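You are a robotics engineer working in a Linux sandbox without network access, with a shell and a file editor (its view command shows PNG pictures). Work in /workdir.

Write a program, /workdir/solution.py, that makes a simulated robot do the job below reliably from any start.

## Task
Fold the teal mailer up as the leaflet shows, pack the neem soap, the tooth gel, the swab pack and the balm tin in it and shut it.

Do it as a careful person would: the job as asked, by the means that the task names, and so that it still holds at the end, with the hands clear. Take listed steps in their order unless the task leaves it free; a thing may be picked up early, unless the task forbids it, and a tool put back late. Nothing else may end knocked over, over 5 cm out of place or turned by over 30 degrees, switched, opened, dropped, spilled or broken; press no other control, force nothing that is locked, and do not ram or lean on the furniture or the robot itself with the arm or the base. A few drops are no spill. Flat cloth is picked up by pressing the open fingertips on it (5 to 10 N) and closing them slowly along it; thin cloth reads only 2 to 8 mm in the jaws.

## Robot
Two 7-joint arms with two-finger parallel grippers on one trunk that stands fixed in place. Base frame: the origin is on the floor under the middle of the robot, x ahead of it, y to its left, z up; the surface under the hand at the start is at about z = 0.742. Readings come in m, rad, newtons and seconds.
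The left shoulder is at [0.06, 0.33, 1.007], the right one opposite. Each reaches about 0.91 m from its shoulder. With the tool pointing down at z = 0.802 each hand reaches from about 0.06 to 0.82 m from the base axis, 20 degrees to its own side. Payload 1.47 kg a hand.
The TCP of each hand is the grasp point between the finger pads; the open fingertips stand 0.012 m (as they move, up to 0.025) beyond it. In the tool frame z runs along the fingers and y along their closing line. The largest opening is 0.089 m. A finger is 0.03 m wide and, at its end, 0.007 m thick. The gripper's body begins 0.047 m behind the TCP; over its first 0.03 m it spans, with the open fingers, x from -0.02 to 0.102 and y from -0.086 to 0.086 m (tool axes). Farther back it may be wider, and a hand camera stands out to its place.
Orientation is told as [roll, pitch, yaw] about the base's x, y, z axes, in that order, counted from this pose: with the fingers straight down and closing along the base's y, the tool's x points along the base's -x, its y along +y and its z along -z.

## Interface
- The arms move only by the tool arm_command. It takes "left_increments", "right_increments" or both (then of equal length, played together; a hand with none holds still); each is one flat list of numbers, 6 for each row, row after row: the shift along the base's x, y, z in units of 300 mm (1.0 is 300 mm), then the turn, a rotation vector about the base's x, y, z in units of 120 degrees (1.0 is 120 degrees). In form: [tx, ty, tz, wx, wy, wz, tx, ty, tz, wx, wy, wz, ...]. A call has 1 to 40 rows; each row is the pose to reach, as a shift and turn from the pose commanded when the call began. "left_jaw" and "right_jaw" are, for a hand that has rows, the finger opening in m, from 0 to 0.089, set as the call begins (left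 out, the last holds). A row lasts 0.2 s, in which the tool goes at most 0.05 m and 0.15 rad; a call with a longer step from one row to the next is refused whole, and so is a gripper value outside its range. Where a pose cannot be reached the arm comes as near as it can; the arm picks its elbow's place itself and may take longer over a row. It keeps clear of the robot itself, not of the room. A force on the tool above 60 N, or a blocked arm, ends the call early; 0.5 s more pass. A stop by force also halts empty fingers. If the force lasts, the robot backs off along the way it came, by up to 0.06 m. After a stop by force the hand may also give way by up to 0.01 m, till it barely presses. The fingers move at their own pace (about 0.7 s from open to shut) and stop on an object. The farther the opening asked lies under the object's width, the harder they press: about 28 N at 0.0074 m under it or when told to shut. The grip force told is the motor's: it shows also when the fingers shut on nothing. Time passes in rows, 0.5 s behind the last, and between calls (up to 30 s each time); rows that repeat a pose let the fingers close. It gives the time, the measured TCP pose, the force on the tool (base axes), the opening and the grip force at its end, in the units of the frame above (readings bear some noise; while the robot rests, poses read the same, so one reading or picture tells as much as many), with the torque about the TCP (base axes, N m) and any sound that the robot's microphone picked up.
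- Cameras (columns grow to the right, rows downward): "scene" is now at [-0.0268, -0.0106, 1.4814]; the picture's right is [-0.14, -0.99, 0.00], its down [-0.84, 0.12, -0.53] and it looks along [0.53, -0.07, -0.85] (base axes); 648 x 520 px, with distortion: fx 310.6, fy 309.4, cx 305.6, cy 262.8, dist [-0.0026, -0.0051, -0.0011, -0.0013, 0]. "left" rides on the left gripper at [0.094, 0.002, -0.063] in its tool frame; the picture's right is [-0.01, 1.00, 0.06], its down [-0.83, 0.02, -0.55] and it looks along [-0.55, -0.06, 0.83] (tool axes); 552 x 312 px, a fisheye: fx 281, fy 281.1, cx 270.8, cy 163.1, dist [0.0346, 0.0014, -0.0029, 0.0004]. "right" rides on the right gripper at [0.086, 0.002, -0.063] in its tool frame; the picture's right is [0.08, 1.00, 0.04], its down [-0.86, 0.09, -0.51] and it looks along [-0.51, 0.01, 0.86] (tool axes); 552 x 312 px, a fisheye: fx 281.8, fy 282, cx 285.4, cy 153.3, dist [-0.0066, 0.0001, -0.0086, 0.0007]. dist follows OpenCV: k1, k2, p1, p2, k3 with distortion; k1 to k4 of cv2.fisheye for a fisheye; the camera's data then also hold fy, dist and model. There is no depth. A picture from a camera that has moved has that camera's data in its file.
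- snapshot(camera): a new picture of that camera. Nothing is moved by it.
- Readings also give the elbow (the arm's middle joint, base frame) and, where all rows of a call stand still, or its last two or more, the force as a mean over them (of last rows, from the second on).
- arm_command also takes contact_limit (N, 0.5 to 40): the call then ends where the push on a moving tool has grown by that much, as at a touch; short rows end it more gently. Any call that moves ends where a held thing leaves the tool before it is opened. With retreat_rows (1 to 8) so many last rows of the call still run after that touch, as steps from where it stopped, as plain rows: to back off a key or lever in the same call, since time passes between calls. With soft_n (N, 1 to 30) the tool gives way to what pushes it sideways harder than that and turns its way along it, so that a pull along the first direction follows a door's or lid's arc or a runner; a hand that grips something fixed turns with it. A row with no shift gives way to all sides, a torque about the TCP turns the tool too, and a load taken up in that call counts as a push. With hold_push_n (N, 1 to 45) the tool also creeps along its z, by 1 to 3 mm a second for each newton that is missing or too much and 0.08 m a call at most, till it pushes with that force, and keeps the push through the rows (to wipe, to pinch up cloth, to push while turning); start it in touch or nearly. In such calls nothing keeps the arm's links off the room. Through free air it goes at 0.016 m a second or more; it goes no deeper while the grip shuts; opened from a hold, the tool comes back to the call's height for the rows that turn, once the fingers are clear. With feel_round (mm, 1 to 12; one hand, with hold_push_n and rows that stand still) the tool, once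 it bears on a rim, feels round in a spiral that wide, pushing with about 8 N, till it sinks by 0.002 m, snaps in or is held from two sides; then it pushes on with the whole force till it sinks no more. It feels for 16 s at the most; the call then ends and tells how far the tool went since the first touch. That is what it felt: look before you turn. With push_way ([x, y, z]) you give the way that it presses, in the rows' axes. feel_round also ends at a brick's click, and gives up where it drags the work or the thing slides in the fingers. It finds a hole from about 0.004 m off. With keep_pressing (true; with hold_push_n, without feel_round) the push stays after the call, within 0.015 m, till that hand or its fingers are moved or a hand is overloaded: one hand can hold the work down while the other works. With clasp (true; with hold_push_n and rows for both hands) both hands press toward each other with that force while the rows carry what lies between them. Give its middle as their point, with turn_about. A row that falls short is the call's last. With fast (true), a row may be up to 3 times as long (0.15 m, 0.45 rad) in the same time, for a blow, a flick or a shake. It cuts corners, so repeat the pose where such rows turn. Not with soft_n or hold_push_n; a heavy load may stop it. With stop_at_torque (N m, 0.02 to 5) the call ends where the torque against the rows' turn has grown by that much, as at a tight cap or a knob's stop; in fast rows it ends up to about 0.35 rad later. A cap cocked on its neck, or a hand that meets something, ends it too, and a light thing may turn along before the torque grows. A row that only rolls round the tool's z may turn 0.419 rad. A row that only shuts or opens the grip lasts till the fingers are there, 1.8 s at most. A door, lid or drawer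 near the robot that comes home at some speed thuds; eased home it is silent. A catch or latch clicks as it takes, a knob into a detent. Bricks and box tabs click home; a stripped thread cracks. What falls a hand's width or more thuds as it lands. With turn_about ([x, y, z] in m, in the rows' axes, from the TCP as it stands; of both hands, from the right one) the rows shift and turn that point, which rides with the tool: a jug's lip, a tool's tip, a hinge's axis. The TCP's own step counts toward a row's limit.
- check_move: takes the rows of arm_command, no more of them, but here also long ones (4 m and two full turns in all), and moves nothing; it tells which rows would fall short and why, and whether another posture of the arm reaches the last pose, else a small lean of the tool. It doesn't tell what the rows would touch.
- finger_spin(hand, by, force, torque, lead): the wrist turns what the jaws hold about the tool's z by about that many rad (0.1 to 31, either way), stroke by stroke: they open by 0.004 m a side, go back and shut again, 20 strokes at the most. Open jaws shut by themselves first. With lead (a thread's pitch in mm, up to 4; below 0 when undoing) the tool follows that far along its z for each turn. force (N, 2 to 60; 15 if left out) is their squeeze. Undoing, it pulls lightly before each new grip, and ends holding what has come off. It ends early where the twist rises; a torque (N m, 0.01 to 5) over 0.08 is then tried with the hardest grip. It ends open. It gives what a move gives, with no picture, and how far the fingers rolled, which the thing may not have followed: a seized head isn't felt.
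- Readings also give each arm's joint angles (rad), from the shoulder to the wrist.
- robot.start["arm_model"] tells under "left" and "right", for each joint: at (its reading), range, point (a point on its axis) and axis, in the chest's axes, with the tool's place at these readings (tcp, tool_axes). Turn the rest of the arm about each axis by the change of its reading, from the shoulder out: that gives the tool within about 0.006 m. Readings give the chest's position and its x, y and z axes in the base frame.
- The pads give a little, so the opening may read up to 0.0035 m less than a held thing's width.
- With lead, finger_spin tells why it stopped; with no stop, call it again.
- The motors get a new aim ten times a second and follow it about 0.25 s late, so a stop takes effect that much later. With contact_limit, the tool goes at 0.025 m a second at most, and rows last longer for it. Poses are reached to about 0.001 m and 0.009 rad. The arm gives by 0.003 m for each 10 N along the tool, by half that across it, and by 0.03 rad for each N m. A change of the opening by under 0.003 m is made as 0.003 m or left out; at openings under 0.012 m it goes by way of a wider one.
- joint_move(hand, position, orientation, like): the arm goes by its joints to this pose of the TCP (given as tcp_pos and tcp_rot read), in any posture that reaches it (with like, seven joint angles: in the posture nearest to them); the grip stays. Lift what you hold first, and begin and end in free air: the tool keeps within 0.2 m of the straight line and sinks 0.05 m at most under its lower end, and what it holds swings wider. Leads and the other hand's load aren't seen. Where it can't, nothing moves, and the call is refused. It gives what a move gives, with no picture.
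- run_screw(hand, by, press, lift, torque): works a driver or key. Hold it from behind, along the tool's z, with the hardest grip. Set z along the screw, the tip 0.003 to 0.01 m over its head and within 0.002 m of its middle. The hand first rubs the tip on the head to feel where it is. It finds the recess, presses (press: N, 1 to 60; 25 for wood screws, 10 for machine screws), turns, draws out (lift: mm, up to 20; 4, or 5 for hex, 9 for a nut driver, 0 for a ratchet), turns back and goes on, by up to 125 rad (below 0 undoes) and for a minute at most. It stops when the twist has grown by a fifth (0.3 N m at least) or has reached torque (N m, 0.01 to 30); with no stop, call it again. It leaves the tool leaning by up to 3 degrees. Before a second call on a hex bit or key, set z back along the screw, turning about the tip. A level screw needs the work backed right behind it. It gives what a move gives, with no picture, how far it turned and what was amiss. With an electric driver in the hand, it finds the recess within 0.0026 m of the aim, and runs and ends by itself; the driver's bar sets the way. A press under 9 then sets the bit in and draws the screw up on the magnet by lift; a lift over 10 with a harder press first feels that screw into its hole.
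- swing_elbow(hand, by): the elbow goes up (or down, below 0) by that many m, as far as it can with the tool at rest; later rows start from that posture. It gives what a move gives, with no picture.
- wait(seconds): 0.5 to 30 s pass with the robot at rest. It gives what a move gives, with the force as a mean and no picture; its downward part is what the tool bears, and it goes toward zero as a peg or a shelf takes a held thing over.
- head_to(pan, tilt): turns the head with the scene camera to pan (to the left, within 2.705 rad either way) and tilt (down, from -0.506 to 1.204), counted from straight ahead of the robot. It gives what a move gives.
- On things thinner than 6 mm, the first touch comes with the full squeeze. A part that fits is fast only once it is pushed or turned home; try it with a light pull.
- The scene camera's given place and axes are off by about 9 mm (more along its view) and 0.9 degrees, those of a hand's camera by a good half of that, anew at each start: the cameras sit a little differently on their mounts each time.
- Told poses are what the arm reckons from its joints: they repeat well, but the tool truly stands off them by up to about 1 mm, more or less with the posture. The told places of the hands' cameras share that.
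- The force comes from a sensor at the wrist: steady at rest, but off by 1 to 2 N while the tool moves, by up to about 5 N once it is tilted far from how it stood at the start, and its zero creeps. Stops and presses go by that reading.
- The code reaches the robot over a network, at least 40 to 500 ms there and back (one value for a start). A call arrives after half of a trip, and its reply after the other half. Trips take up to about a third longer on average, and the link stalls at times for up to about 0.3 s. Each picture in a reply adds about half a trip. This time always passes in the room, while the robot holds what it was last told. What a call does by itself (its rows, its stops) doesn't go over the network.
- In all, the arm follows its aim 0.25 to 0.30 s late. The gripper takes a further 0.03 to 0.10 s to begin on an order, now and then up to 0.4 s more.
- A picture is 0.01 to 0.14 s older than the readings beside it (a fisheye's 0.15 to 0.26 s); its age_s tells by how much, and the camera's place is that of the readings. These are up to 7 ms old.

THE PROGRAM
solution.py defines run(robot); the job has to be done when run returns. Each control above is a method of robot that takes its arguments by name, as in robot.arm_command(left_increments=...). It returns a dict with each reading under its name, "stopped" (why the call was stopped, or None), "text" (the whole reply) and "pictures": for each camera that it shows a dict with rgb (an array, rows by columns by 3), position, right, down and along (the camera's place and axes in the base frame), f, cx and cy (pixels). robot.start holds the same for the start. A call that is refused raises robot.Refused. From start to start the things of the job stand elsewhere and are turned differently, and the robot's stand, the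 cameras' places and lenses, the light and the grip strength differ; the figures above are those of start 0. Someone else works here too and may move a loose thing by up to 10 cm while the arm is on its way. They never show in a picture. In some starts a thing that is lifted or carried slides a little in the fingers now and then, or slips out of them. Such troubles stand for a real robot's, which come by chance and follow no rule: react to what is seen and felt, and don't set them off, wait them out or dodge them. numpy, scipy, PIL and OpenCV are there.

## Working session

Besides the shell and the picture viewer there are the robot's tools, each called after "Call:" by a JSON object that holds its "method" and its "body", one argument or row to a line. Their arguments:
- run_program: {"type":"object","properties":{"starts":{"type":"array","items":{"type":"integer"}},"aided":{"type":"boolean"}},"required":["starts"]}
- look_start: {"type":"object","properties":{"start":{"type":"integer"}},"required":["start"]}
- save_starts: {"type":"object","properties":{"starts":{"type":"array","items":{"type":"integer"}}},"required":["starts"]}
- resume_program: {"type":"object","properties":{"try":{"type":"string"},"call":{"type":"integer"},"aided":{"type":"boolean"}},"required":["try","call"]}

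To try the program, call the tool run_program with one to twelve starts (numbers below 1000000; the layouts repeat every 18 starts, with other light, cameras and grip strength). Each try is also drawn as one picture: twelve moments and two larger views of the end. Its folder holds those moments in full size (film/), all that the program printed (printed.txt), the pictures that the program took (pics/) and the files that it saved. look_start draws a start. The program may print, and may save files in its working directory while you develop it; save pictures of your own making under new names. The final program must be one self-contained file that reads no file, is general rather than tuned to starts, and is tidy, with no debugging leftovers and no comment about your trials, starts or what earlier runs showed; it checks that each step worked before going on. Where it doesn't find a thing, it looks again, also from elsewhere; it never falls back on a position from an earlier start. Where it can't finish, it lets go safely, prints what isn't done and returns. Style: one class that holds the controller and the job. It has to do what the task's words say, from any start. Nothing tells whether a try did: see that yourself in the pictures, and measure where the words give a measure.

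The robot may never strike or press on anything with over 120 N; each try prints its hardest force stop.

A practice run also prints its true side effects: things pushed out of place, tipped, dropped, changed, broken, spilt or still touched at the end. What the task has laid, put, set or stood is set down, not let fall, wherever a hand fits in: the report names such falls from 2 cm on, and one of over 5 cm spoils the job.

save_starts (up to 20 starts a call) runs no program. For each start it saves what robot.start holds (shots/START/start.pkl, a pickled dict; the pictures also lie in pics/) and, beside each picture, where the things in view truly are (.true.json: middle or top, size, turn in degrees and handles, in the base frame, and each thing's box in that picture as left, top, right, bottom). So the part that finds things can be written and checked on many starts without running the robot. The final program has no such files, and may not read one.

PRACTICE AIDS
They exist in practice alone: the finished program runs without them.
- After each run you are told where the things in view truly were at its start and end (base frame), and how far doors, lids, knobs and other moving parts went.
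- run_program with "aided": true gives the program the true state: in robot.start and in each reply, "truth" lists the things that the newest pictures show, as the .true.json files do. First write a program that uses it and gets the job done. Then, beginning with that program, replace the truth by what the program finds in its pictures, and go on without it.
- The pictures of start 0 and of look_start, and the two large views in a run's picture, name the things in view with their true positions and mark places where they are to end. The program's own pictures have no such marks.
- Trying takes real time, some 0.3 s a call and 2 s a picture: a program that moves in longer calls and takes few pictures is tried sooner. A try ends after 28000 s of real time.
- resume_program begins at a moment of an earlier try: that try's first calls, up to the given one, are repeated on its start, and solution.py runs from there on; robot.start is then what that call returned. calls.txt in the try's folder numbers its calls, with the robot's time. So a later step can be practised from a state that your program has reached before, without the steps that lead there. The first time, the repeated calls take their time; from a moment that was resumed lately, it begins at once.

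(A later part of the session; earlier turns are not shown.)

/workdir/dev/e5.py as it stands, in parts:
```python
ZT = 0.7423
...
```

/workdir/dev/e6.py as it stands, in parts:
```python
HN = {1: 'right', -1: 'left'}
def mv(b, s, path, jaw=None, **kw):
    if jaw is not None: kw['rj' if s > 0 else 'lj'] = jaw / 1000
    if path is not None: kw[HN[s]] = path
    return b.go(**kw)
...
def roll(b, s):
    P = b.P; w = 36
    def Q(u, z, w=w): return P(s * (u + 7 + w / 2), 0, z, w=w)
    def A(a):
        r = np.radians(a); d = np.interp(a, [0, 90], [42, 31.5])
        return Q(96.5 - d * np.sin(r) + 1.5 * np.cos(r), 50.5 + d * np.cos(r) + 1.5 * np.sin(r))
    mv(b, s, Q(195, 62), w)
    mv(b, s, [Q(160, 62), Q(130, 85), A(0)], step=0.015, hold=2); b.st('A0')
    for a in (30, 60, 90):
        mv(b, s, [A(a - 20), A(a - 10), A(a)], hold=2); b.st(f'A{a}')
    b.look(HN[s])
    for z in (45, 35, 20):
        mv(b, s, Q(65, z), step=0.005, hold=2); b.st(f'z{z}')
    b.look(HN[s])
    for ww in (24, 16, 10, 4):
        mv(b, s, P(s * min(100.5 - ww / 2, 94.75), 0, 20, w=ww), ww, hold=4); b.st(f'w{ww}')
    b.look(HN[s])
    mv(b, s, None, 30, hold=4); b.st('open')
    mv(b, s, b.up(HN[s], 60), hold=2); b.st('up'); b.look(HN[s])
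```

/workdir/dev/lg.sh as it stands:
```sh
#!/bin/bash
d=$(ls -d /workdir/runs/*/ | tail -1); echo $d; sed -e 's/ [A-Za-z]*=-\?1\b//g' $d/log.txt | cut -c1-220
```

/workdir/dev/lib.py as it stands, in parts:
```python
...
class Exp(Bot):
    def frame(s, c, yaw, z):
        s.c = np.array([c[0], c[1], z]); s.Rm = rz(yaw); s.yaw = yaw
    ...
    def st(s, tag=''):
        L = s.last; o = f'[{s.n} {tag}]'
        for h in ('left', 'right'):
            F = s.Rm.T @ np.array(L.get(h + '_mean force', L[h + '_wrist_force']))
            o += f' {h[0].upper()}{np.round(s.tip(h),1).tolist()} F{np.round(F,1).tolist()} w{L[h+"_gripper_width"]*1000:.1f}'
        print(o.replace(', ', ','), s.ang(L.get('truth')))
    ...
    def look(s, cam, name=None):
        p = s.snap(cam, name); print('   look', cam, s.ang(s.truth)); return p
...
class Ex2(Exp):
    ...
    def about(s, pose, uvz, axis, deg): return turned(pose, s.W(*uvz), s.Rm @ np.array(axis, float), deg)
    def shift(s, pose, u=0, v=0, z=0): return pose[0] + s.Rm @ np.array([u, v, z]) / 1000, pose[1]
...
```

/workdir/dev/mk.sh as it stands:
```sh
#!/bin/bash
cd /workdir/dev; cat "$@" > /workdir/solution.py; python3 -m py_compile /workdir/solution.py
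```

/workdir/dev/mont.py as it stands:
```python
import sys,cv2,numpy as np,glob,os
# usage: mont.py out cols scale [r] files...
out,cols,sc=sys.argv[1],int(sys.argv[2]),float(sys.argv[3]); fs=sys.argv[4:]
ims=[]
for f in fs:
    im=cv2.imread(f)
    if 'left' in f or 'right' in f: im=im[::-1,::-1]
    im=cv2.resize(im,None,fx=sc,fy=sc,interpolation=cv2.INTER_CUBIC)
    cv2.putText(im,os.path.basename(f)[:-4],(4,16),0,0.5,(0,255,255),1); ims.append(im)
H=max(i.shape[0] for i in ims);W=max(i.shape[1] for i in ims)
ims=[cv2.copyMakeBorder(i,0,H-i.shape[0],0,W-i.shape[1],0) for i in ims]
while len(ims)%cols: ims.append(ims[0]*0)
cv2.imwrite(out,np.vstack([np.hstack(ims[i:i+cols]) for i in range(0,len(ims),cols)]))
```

Call:
{"method": "resume_program", "body": {
  "try": "023_start0",
  "call": 92,
  "aided": true
}}

```text
start 0: the program ran to its end; ended at 279 s after 18 calls; force stops 0; side effects: none; picture: runs/024_start0/film.png
truly, at the start (base frame, m): teal mailer middle [0.463, 0.013, 0.744], turned -100.0 degrees; neem soap middle [0.455, -0.401, 0.753], turned 117.0 degrees; teal mailer inside top [0.467, 0.012, 0.745], turned -100.0 degrees; tooth gel middle [0.404, 0.303, 0.753], turned -53.0 degrees; swab pack middle [0.54, -0.229, 0.751], turned -70.0 degrees; balm tin middle [0.566, 0.267, 0.752], turned 33.0 degrees; teal mailer right wall top middle [0.438, -0.136, 0.744], turned to 0.0 degrees (shut 90.0, open 0.0); teal mailer right inner wall middle [0.434, -0.163, 0.744], turned to 0.0 degrees (shut 90.0, open 0.0); teal mailer right outer wall middle [0.443, -0.109, 0.744], turned to 0.0 degrees (shut 90.0, open 0.0); teal mailer right back ear middle [0.518, -0.116, 0.744], turned to 0.0 degrees (shut 90.0, open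 0.0); teal mailer right front ear middle [0.369, -0.091, 0.744], turned to -0.0 degrees (shut 90.0, open 0.0); teal mailer left front ear middle [0.408, 0.141, 0.744], turned to -0.0 degrees (shut 90.0, open 0.0); teal mailer left inner wall middle [0.493, 0.188, 0.744], turned to 0.0 degrees (shut 90.0, open 0.0); teal mailer left wall top middle [0.488, 0.161, 0.744], turned to 0.0 degrees (shut 90.0, open 0.0); teal mailer left outer wall middle [0.483, 0.134, 0.744], turned to 0.0 degrees (shut 90.0, open 0.0); teal mailer right lid wing middle [0.597, -0.116, 0.744], turned to 0.0 degrees (shut 90.0, open 0.0)
truly, at the end (base frame, m): teal mailer middle [0.416, -0.01, 0.744], turned -96.0 degrees; neem soap middle [0.455, -0.401, 0.753], turned 117.0 degrees; teal mailer inside top [0.42, -0.011, 0.745], turned -96.0 degrees; tooth gel middle [0.404, 0.303, 0.753], turned -53.0 degrees; swab pack middle [0.54, -0.229, 0.751], turned -70.0 degrees; balm tin middle [0.566, 0.267, 0.752], turned 33.0 degrees; teal mailer left inner wall middle [0.428, 0.095, 0.798], turned to 67.5 degrees (shut 90.0, open 0.0); teal mailer left wall top middle [0.431, 0.117, 0.786], turned to 40.2 degrees (shut 90.0, open 0.0); teal mailer left lid wing middle [0.489, 0.086, 0.845], turned to 0.5 degrees (shut 90.0, open 0.0); teal mailer left outer wall middle [0.429, 0.102, 0.763], turned to 51.8 degrees (shut 90.0, open 0.0); teal mailer left front ear middle [0.395, 0.089, 0.769], turned to 85.0 degrees (shut 90.0, open 0.0); teal mailer tuck flap middle [0.483, -0.018, 0.915], turned to 1.5 degrees (shut 90.0, open 0.0); teal mailer lid middle [0.478, -0.017, 0.843], turned to 1.4 degrees (shut 90.0, open 0.0); teal mailer right lid wing middle [0.463, -0.121, 0.845], turned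 to 9.0 degrees (shut 90.0, open 0.0); teal mailer back wall middle [0.471, -0.017, 0.768], turned to 84.1 degrees (shut 90.0, open 0.0); teal mailer front wall middle [0.362, -0.004, 0.768], turned to 84.9 degrees (shut 90.0, open 0.0)
truly, parts that move: teal mailer right wall top turns from 90 (shut) to 0 (open) degrees: 0 at the start, 0 to 1.3 on the way, 1.3 at the end; teal mailer right inner wall turns from 90 (shut) to 0 (open) degrees: 0 at the start, 0 to 0 on the way, -0 at the end; teal mailer right outer wall turns from 90 (shut) to 0 (open) degrees: 0 at the start, 0 to 6.7 on the way, 0.8 at the end; teal mailer right back ear turns from 90 (shut) to 0 (open) degrees: 0 at the start, -5.7 to 141 on the way, 80 at the end; teal mailer right front ear turns from 90 (shut) to 0 (open) degrees: -0 at the start, -25.9 to 149 on the way, 85.1 at the end; teal mailer left front ear turns from 90 (shut) to 0 (open) degrees: -0 at the start, -25.9 to 148.8 on the way, 85 at the end; teal mailer left inner wall turns from 90 (shut) to 0 (open) degrees: 0 at the start, 0 to 113.6 on the way, 67.5 at the end; teal mailer left wall top turns from 90 (shut) to 0 (open) degrees: 0 at the start, -0.2 to 74.2 on the way, 40.2 at the end
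```

```bash
cd /workdir; dev/lg.sh | sed -e 's/R\[.*M\[/M[/'
```

```text
/workdir/runs/024_start0/
[97 pushed] L[-96.1,-0.0,19.4] F[-0.6,-0.6,0.2] w13.7 M[-2, -13, 3] y-8 t1 BW=86 FW=86 Lbe=90 Lfe=90 Liw=113 Low=90 Lwt=66 Rwg=9 TUCK=2
[98 pinch] L[-94.1,-1.2,19.6] F[-1.6,-3.0,0.8] w12.1 M[0, -10, 3] y-6 t1 BW=86 FW=86 Lbe=90 Lfe=90 Liw=114 Low=90 Lwt=66 Rwg=9 TUCK=4
[99 z19] L[-94.0,-1.3,19.6] F[-1.3,-3.3,2.1] w11.5 M[0, -10, 3] y-6 t1 BW=86 FW=86 Lbe=90 Lfe=90 Liw=114 Low=90 Lwt=66 Rwg=9 TUCK=4
[100 z18] L[-94.0,-1.1,19.5] F[-1.8,-4.2,4.7] w11.5 M[0, -11, 2] y-6 t0 BW=86 FW=86 Lbe=90 Lfe=90 Liw=114 Low=90 Lwt=66 Rwg=9 TUCK=4
[101 z17] L[-93.8,-1.0,19.2] F[-2.3,-4.9,6.9] w11.5 M[0, -11, 2] y-6 t0 BW=86 FW=86 Lbe=90 Lfe=90 Liw=114 Low=90 Lwt=66 Rwg=9 TUCK=4
[102 z15] L[-93.7,-0.9,19.1] F[-3.1,-6.2,9.7] w12.1 M[1, -11, 2] y-6 t0 BW=86 FW=86 Lbe=90 Lfe=90 Liw=114 Low=90 Lwt=66 Rwg=9 TUCK=4
[103 z12] L[-93.5,-0.5,18.9] F[-4.8,-9.0,16.1] w11.5 M[1, -10, 2] y-6 t0 BW=86 FW=86 Lbe=90 Lfe=90 Liw=113 Low=90 Lwt=67 Rwg=9 TUCK=4
[104 z9] L[-93.1,0.0,17.4] F[-4.9,-8.4,18.6] w11.5 M[1, -10, 3] y-6 t0 BW=86 FW=86 Lbe=90 Lfe=90 Liw=113 Low=90 Lwt=67 Rwg=9 TUCK=4
   look left M[1, -10, 3] y-6 t0 BW=86 FW=86 Lbe=90 Lfe=90 Liw=113 Low=90 Lwt=67 Rwg=9 TUCK=4
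   TEXT ["left hand out of reach, approached as far as the arm can: row 1 (row 1: the arm can't take that pose from this posture; short by 0.0 m and 0.052 rad)"]
   SHORT left 9.3 0.058 [0.29, 0.216, 0.276, 2.391, -0.124, 0.515, -2.525]
[106 open] L[-93.0,-0.8,18.2] F[-0.2,-0.4,0.8] w30.1 M[-7, -11, 2] y-6 t0 BW=88 FW=86 Lbe=89 Lfe=89 Liw=95 Low=87 Lwt=58 Rwg=9 TUCK=2
[107 up] L[-94.6,1.0,69.7] F[-0.3,-0.0,0.4] w29.5 M[9, -14, 2] y-6 t0 BW=88 LID=2 Lbe=85 Lfe=85 Liw=68 Low=52 Lwt=40 Rwg=9 TUCK=2
   look left M[9, -14, 2] y-6 t0 BW=88 LID=2 Lbe=85 Lfe=85 Liw=68 Low=52 Lwt=40 Rwg=9 TUCK=2
[109 free] L[-94.5,0.9,69.5] F[-0.1,0.3,0.1] w29.5 M[9, -14, 2] y-6 t0 BW=84 Lbe=82 Lfe=85 Liw=68 Low=52 Lwt=40 Rwg=9 TUCK=2
   look scene M[9, -14, 2] y-6 t0 BW=84 Lbe=82 Lfe=85 Liw=68 Low=52 Lwt=40 Rwg=9 TUCK=2
```

```bash
cd /workdir; ls runs/024_start0/pics runs/023_start0/pics | grep png | tr '\n' ' '; python dev/mont.py tmp/a.png 2 1.3 runs/023_start0/pics/0[89]*_left.png $(ls runs/024_start0/pics/*_left.png | tail -1)
```

```text
000_left.png 000_right.png 000_scene.png 023_scene.png 055_scene.png 062_scene.png 080_scene.png 089_scene.png 108_left.png 112_left.png 118_left.png 121_left.png 121_left.png 135_left.png 139_left.png 141_scene.png [ WARN:0@0.009] global loadsave.cpp:275 findDecoder imread_('runs/023_start0/pics/0[89]*_left.png'): can't open/read file: check file path/integrity
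Traceback (most recent call last):
  File "/workdir/dev/mont.py", line 7, in <module>
    if 'left' in f or 'right' in f: im=im[::-1,::-1]
                                       ~~^^^^^^^^^^^
TypeError: 'NoneType' object is not subscriptable
```

View /workdir/tmp/a.png

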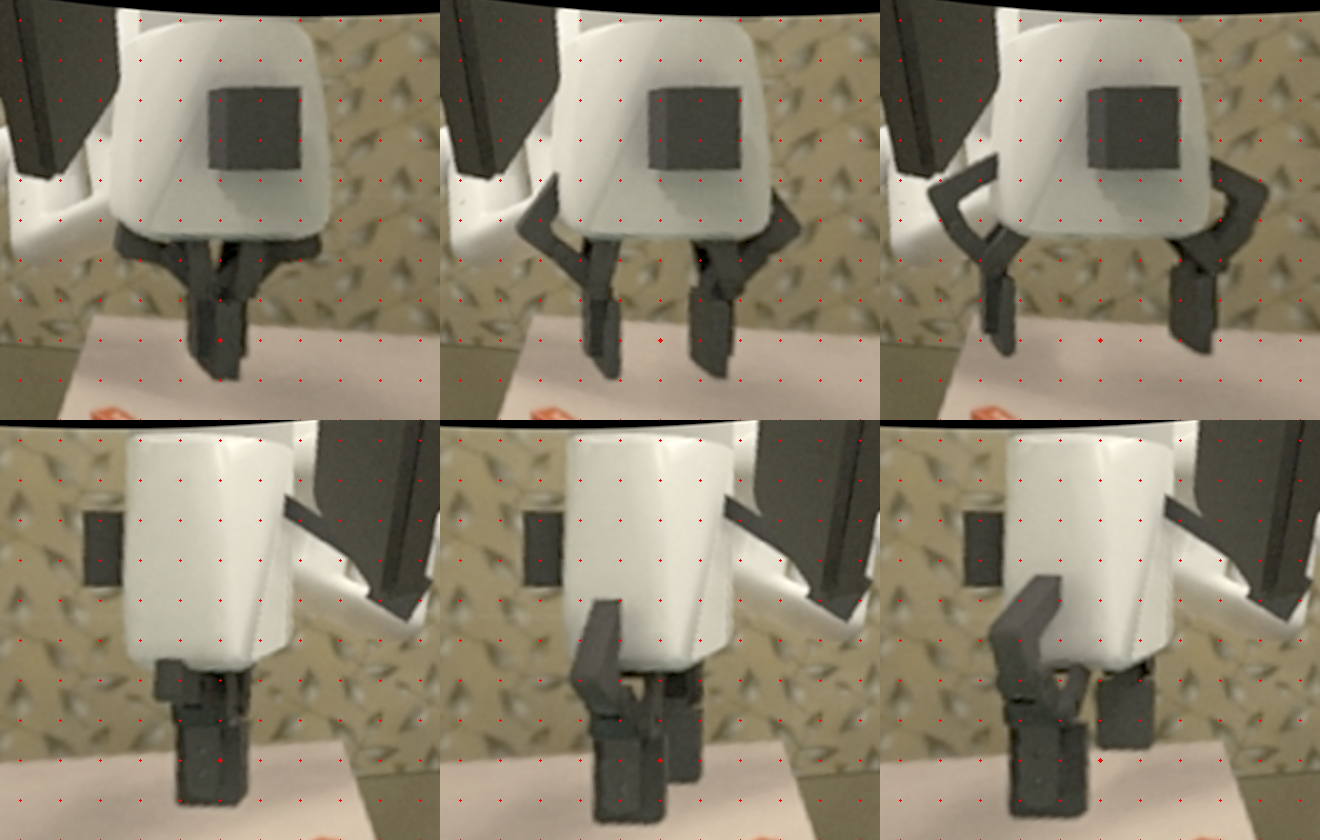

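```bash
cd /workdir; python dev/mont.py tmp/a.png 2 1.3 runs/023_start0/pics/{108,112,118,121}_left.png
```

```text
(no output)
```

View /workdir/tmp/a.png

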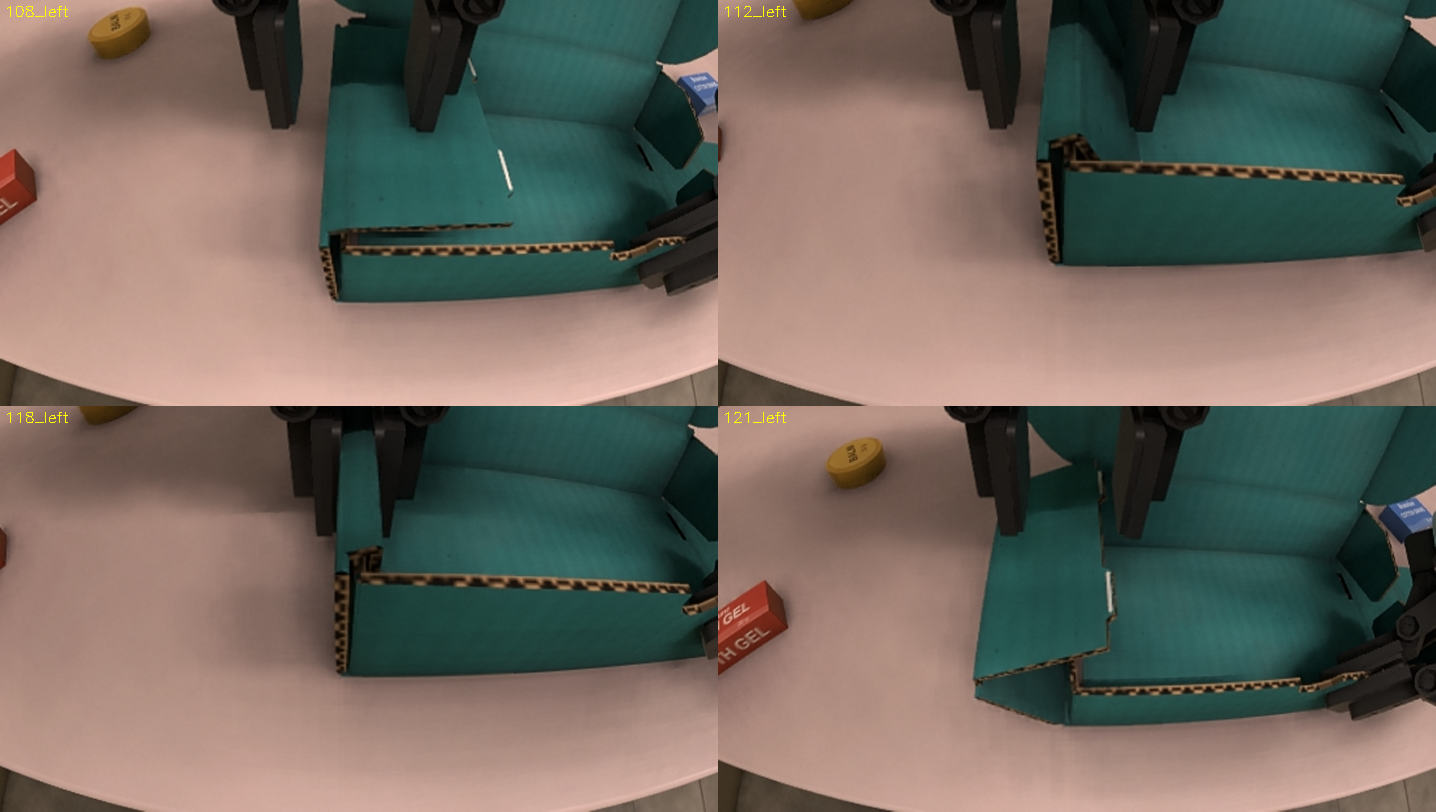

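```bash
cd /workdir/dev && python3 - <<'E'
s=open('/workdir/dev/e6.py').read()
s=s.replace("d = np.interp(a, [0, 90], [42, 31.5])","d = np.interp(a, [0, 55], [40, 13])")
s=s.replace("""    b.look(HN[s])
    for z in (45, 35, 20):""","""    for z in (50, 48, 45):
        mv(b, s, Q(83, z), step=0.002, hold=4); b.st(f'p{z}')
    mv(b, s, [Q(75, 50), Q(65, 48)], step=0.004, hold=2); b.st('in')
    for z in (35, 20):""").replace("""    b.look(HN[s])
    for ww in""","    for ww in").replace("""    b.look(HN[s])
    mv(b, s, None, 30""","    mv(b, s, None, 30")
open('/workdir/dev/e6.py','w').write(s)
E
cat > r.py <<'E'
def run(robot):
    b = Ex2(robot); P = b.P; s = -1
    b.frame([0.431, -0.004], -90, ZT); b.n = 77
    mv(b, 1, b.shift(b.about(b.cmd['right'], (0, -52.4, 1.5), (1, 0, 0), -2.5), z=-2.5))
    roll(b, -1)
E
./mk.sh lib.py kin.py arm.py e5.py e6.py r.py
```

```text
(no output)
```

Call:
{"method": "resume_program", "body": {
  "try": "023_start0",
  "call": 77,
  "aided": true
}}

```text
start 0: the program ran to its end; ended at 266 s after 20 calls; force stops 0; side effects: parcel front is still touched; parcel left inner is still touched; picture: runs/025_start0/film.png
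truly, at the start (base frame, m): teal mailer middle [0.463, 0.013, 0.744], turned -100.0 degrees; neem soap middle [0.455, -0.401, 0.753], turned 117.0 degrees; teal mailer inside top [0.467, 0.012, 0.745], turned -100.0 degrees; tooth gel middle [0.404, 0.303, 0.753], turned -53.0 degrees; swab pack middle [0.54, -0.229, 0.751], turned -70.0 degrees; balm tin middle [0.566, 0.267, 0.752], turned 33.0 degrees; teal mailer right wall top middle [0.438, -0.136, 0.744], turned to 0.0 degrees (shut 90.0, open 0.0); teal mailer right inner wall middle [0.434, -0.163, 0.744], turned to 0.0 degrees (shut 90.0, open 0.0); teal mailer right outer wall middle [0.443, -0.109, 0.744], turned to 0.0 degrees (shut 90.0, open 0.0); teal mailer right back ear middle [0.518, -0.116, 0.744], turned to 0.0 degrees (shut 90.0, open 0.0); teal mailer right front ear middle [0.369, -0.091, 0.744], turned to -0.0 degrees (shut 90.0, open 0.0); teal mailer left front ear middle [0.408, 0.141, 0.744], turned to -0.0 degrees (shut 90.0, open 0.0); teal mailer left inner wall middle [0.493, 0.188, 0.744], turned to 0.0 degrees (shut 90.0, open 0.0); teal mailer left wall top middle [0.488, 0.161, 0.744], turned to 0.0 degrees (shut 90.0, open 0.0); teal mailer left outer wall middle [0.483, 0.134, 0.744], turned to 0.0 degrees (shut 90.0, open 0.0); teal mailer right lid wing middle [0.597, -0.116, 0.744], turned to 0.0 degrees (shut 90.0, open 0.0)
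truly, at the end (base frame, m): teal mailer middle [0.431, -0.001, 0.744], turned -90.0 degrees; neem soap middle [0.455, -0.401, 0.753], turned 117.0 degrees; teal mailer inside top [0.435, -0.001, 0.746], turned -90.0 degrees; tooth gel middle [0.404, 0.303, 0.753], turned -53.0 degrees; swab pack middle [0.54, -0.229, 0.751], turned -70.0 degrees; balm tin middle [0.566, 0.267, 0.752], turned 33.0 degrees; teal mailer left inner wall middle [0.431, 0.079, 0.812], turned to 9.5 degrees (shut 90.0, open 0.0); teal mailer front wall middle [0.379, -0.001, 0.769], turned to 90.4 degrees (shut 90.0, open 0.0); teal mailer left wall top middle [0.431, 0.101, 0.796], turned to 52.1 degrees (shut 90.0, open 0.0); teal mailer right front ear middle [0.402, -0.098, 0.767], turned to 85.1 degrees (shut 90.0, open 0.0); teal mailer left lid wing middle [0.502, 0.103, 0.844], turned to 0.7 degrees (shut 90.0, open 0.0); teal mailer left outer wall middle [0.431, 0.101, 0.769], turned to 83.0 degrees (shut 90.0, open 0.0); teal mailer left back ear middle [0.466, 0.095, 0.772], turned to 87.6 degrees (shut 90.0, open 0.0); teal mailer left front ear middle [0.402, 0.095, 0.768], turned to 89.0 degrees (shut 90.0, open 0.0); teal mailer right back ear middle [0.466, -0.1, 0.771], turned to 80.1 degrees (shut 90.0, open 0.0); teal mailer right outer wall middle [0.431, -0.124, 0.744], turned to 1.0 degrees (shut 90.0, open 0.0)
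truly, parts that move: teal mailer right wall top turns from 90 (shut) to 0 (open) degrees: 0 at the start, 0 to 1.3 on the way, 1.3 at the end; teal mailer right inner wall turns from 90 (shut) to 0 (open) degrees: 0 at the start, 0 to 0 on the way, -0 at the end; teal mailer right outer wall turns from 90 (shut) to 0 (open) degrees: 0 at the start, 0 to 6.7 on the way, 1 at the end; teal mailer right back ear turns from 90 (shut) to 0 (open) degrees: 0 at the start, -5.7 to 141 on the way, 80.1 at the end; teal mailer right front ear turns from 90 (shut) to 0 (open) degrees: -0 at the start, -25.9 to 149 on the way, 85.1 at the end; teal mailer left front ear turns from 90 (shut) to 0 (open) degrees: -0 at the start, -25.9 to 148.8 on the way, 89 at the end; teal mailer left inner wall turns from 90 (shut) to 0 (open) degrees: 0 at the start, 0 to 19.8 on the way, 9.5 at the end; teal mailer left wall top turns from 90 (shut) to 0 (open) degrees: 0 at the start, -0.2 to 77.2 on the way, 52.1 at the end
```

```bash
cd /workdir; dev/lg.sh | sed -e 's/R\[.*M\[/M[/'
```

```text
/workdir/runs/025_start0/
[80 A0] L[-122.4,-0.3,90.7] F[-0.6,0.3,0.2] w36.0 M[-3, 0, 2] y0 t0 FW=91 Lbe=89 Lfe=89 Liw=3 Low=89 Lwt=13 Rbe=80 Rfe=85
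[81 A30] L[-109.5,0.3,74.1] F[-1.4,1.1,2.7] w35.6 M[-3, 0, 2] y0 t0 FW=91 Lbe=91 Lfe=90 Liw=12 Low=91 Lwt=29 Rbe=80 Rfe=85
[82 A60] L[-109.3,0.0,60.6] F[-0.8,0.5,5.5] w36.4 M[-3, 0, 2] y0 t0 FW=91 Lbe=92 Lfe=90 Liw=9 Low=90 Lwt=45 Rbe=80 Rfe=85
[83 A90] L[-106.3,0.8,55.6] F[0.1,0.3,6.7] w37.3 M[-3, 0, 2] y0 t0 FW=91 Lbe=93 Lfe=90 Liw=9 Low=90 Lwt=53 Rbe=80 Rfe=85
[84 p50] L[-105.7,0.5,53.6] F[0.4,0.6,6.5] w37.3 M[-3, 0, 2] y0 t0 FW=91 Lbe=93 Lfe=90 Liw=9 Low=90 Lwt=56 Rbe=80 Rfe=85
[85 p48] L[-106.1,0.7,50.7] F[0.2,1.0,5.8] w37.6 M[-3, 0, 2] y0 t0 FW=91 Lbe=88 Lfe=89 Liw=9 Low=86 Lwt=65 Rbe=80 Rfe=85
[86 p45] L[-106.6,0.6,47.5] F[-0.0,0.9,5.1] w37.6 M[-3, 0, 2] y0 t0 FW=91 Lbe=87 Lfe=89 Liw=9 Low=82 Lwt=74 Rbe=80 Rfe=85
[87 in] L[-89.7,-0.5,48.9] F[-2.2,-0.1,2.2] w37.3 M[-3, 0, 2] y0 t0 FW=91 Lbe=98 Lfe=90 Liw=7 Low=91 Lwt=69 Rbe=80 Rfe=85
[88 z35] L[-88.6,1.0,38.2] F[-0.2,-0.2,6.6] w38.9 M[-3, 0, 2] y0 t0 FW=91 Lbe=96 Lfe=89 Liw=14 Low=89 Lwt=77 Rbe=80 Rfe=85
[89 z20] L[-89.1,2.2,25.2] F[-2.3,0.4,9.1] w40.9 M[-4, 0, 2] y0 t0 BW=79 FW=91 Lbe=98 Lfe=89 Liw=20 Low=89 Lwt=77 Rbe=80 Rfe=85
[90 w24] L[-92.7,2.0,23.3] F[-9.1,0.3,8.1] w34.0 M[-3, 0, 2] y0 t0 FW=91 Lbe=99 Lfe=90 Liw=11 Low=90 Lwt=73 Rbe=80 Rfe=85
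[91 w16] L[-93.0,2.1,23.3] F[-3.1,1.8,5.6] w34.0 M[-3, 0, 2] y0 t0 FW=91 Lbe=98 Lfe=90 Liw=11 Low=90 Lwt=73 Rbe=80 Rfe=85
[92 w10] L[-93.6,2.1,23.6] F[-0.7,1.8,5.2] w34.0 M[-4, 0, 2] y0 t0 FW=91 Lbe=96 Lfe=90 Liw=11 Low=90 Lwt=74 Rbe=80 Rfe=85
[93 w4] L[-93.6,2.1,23.5] F[-0.7,1.7,5.2] w34.0 M[-4, 0, 2] y0 t0 FW=91 Lbe=96 Lfe=90 Liw=11 Low=90 Lwt=74 Rbe=80 Rfe=85
STOPPED stopped in row 5 (left hand): the held thing left the tool; the comman
[95 open] L[-94.0,1.7,22.8] F[0.2,0.9,5.9] w34.0 M[-3, 0, 2] y0 t0 FW=90 Lbe=93 Lfe=89 Liw=14 Low=89 Lwt=73 Rbe=80 Rfe=85
[96 up] L[-95.0,0.1,78.3] F[-0.6,-0.0,0.8] w29.2 M[-3, 0, 2] y0 t0 FW=90 Lbe=87 Lfe=89 Liw=10 Low=80 Lwt=52 Rbe=80 Rfe=85
   look left M[-3, 0, 2] y0 t0 FW=90 Lbe=88 Lfe=89 Liw=10 Low=83 Lwt=52 Rbe=80 Rfe=85
```

```bash
cd /workdir; ls dev runs; cat dev/mk.sh dev/lg.sh
```

```text
dev:
arm.py
e1.py
e2.py
e3.py
e4.py
e5.py
e6.py
hist.py
kin.py
lg.sh
lib.py
mk.sh
mont.py
r.py

runs:
002_start0
003_start0
004_start0
005_start0
006_start0
007_start0
008_start0
009_start0
010_start0
011_start0
012_start0
013_start0
014_start0
015_start0
016_start0
017_start0
018_start0
019_start0
020_start0
021_start0
022_start0
023_start0
024_start0
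025_start0
#!/bin/bash
cd /workdir/dev; cat "$@" > /workdir/solution.py; python3 -m py_compile /workdir/solution.py
#!/bin/bash
d=$(ls -d /workdir/runs/*/ | tail -1); echo $d; sed -e 's/ [A-Za-z]*=-\?1\b//g' $d/log.txt | cut -c1-220
```

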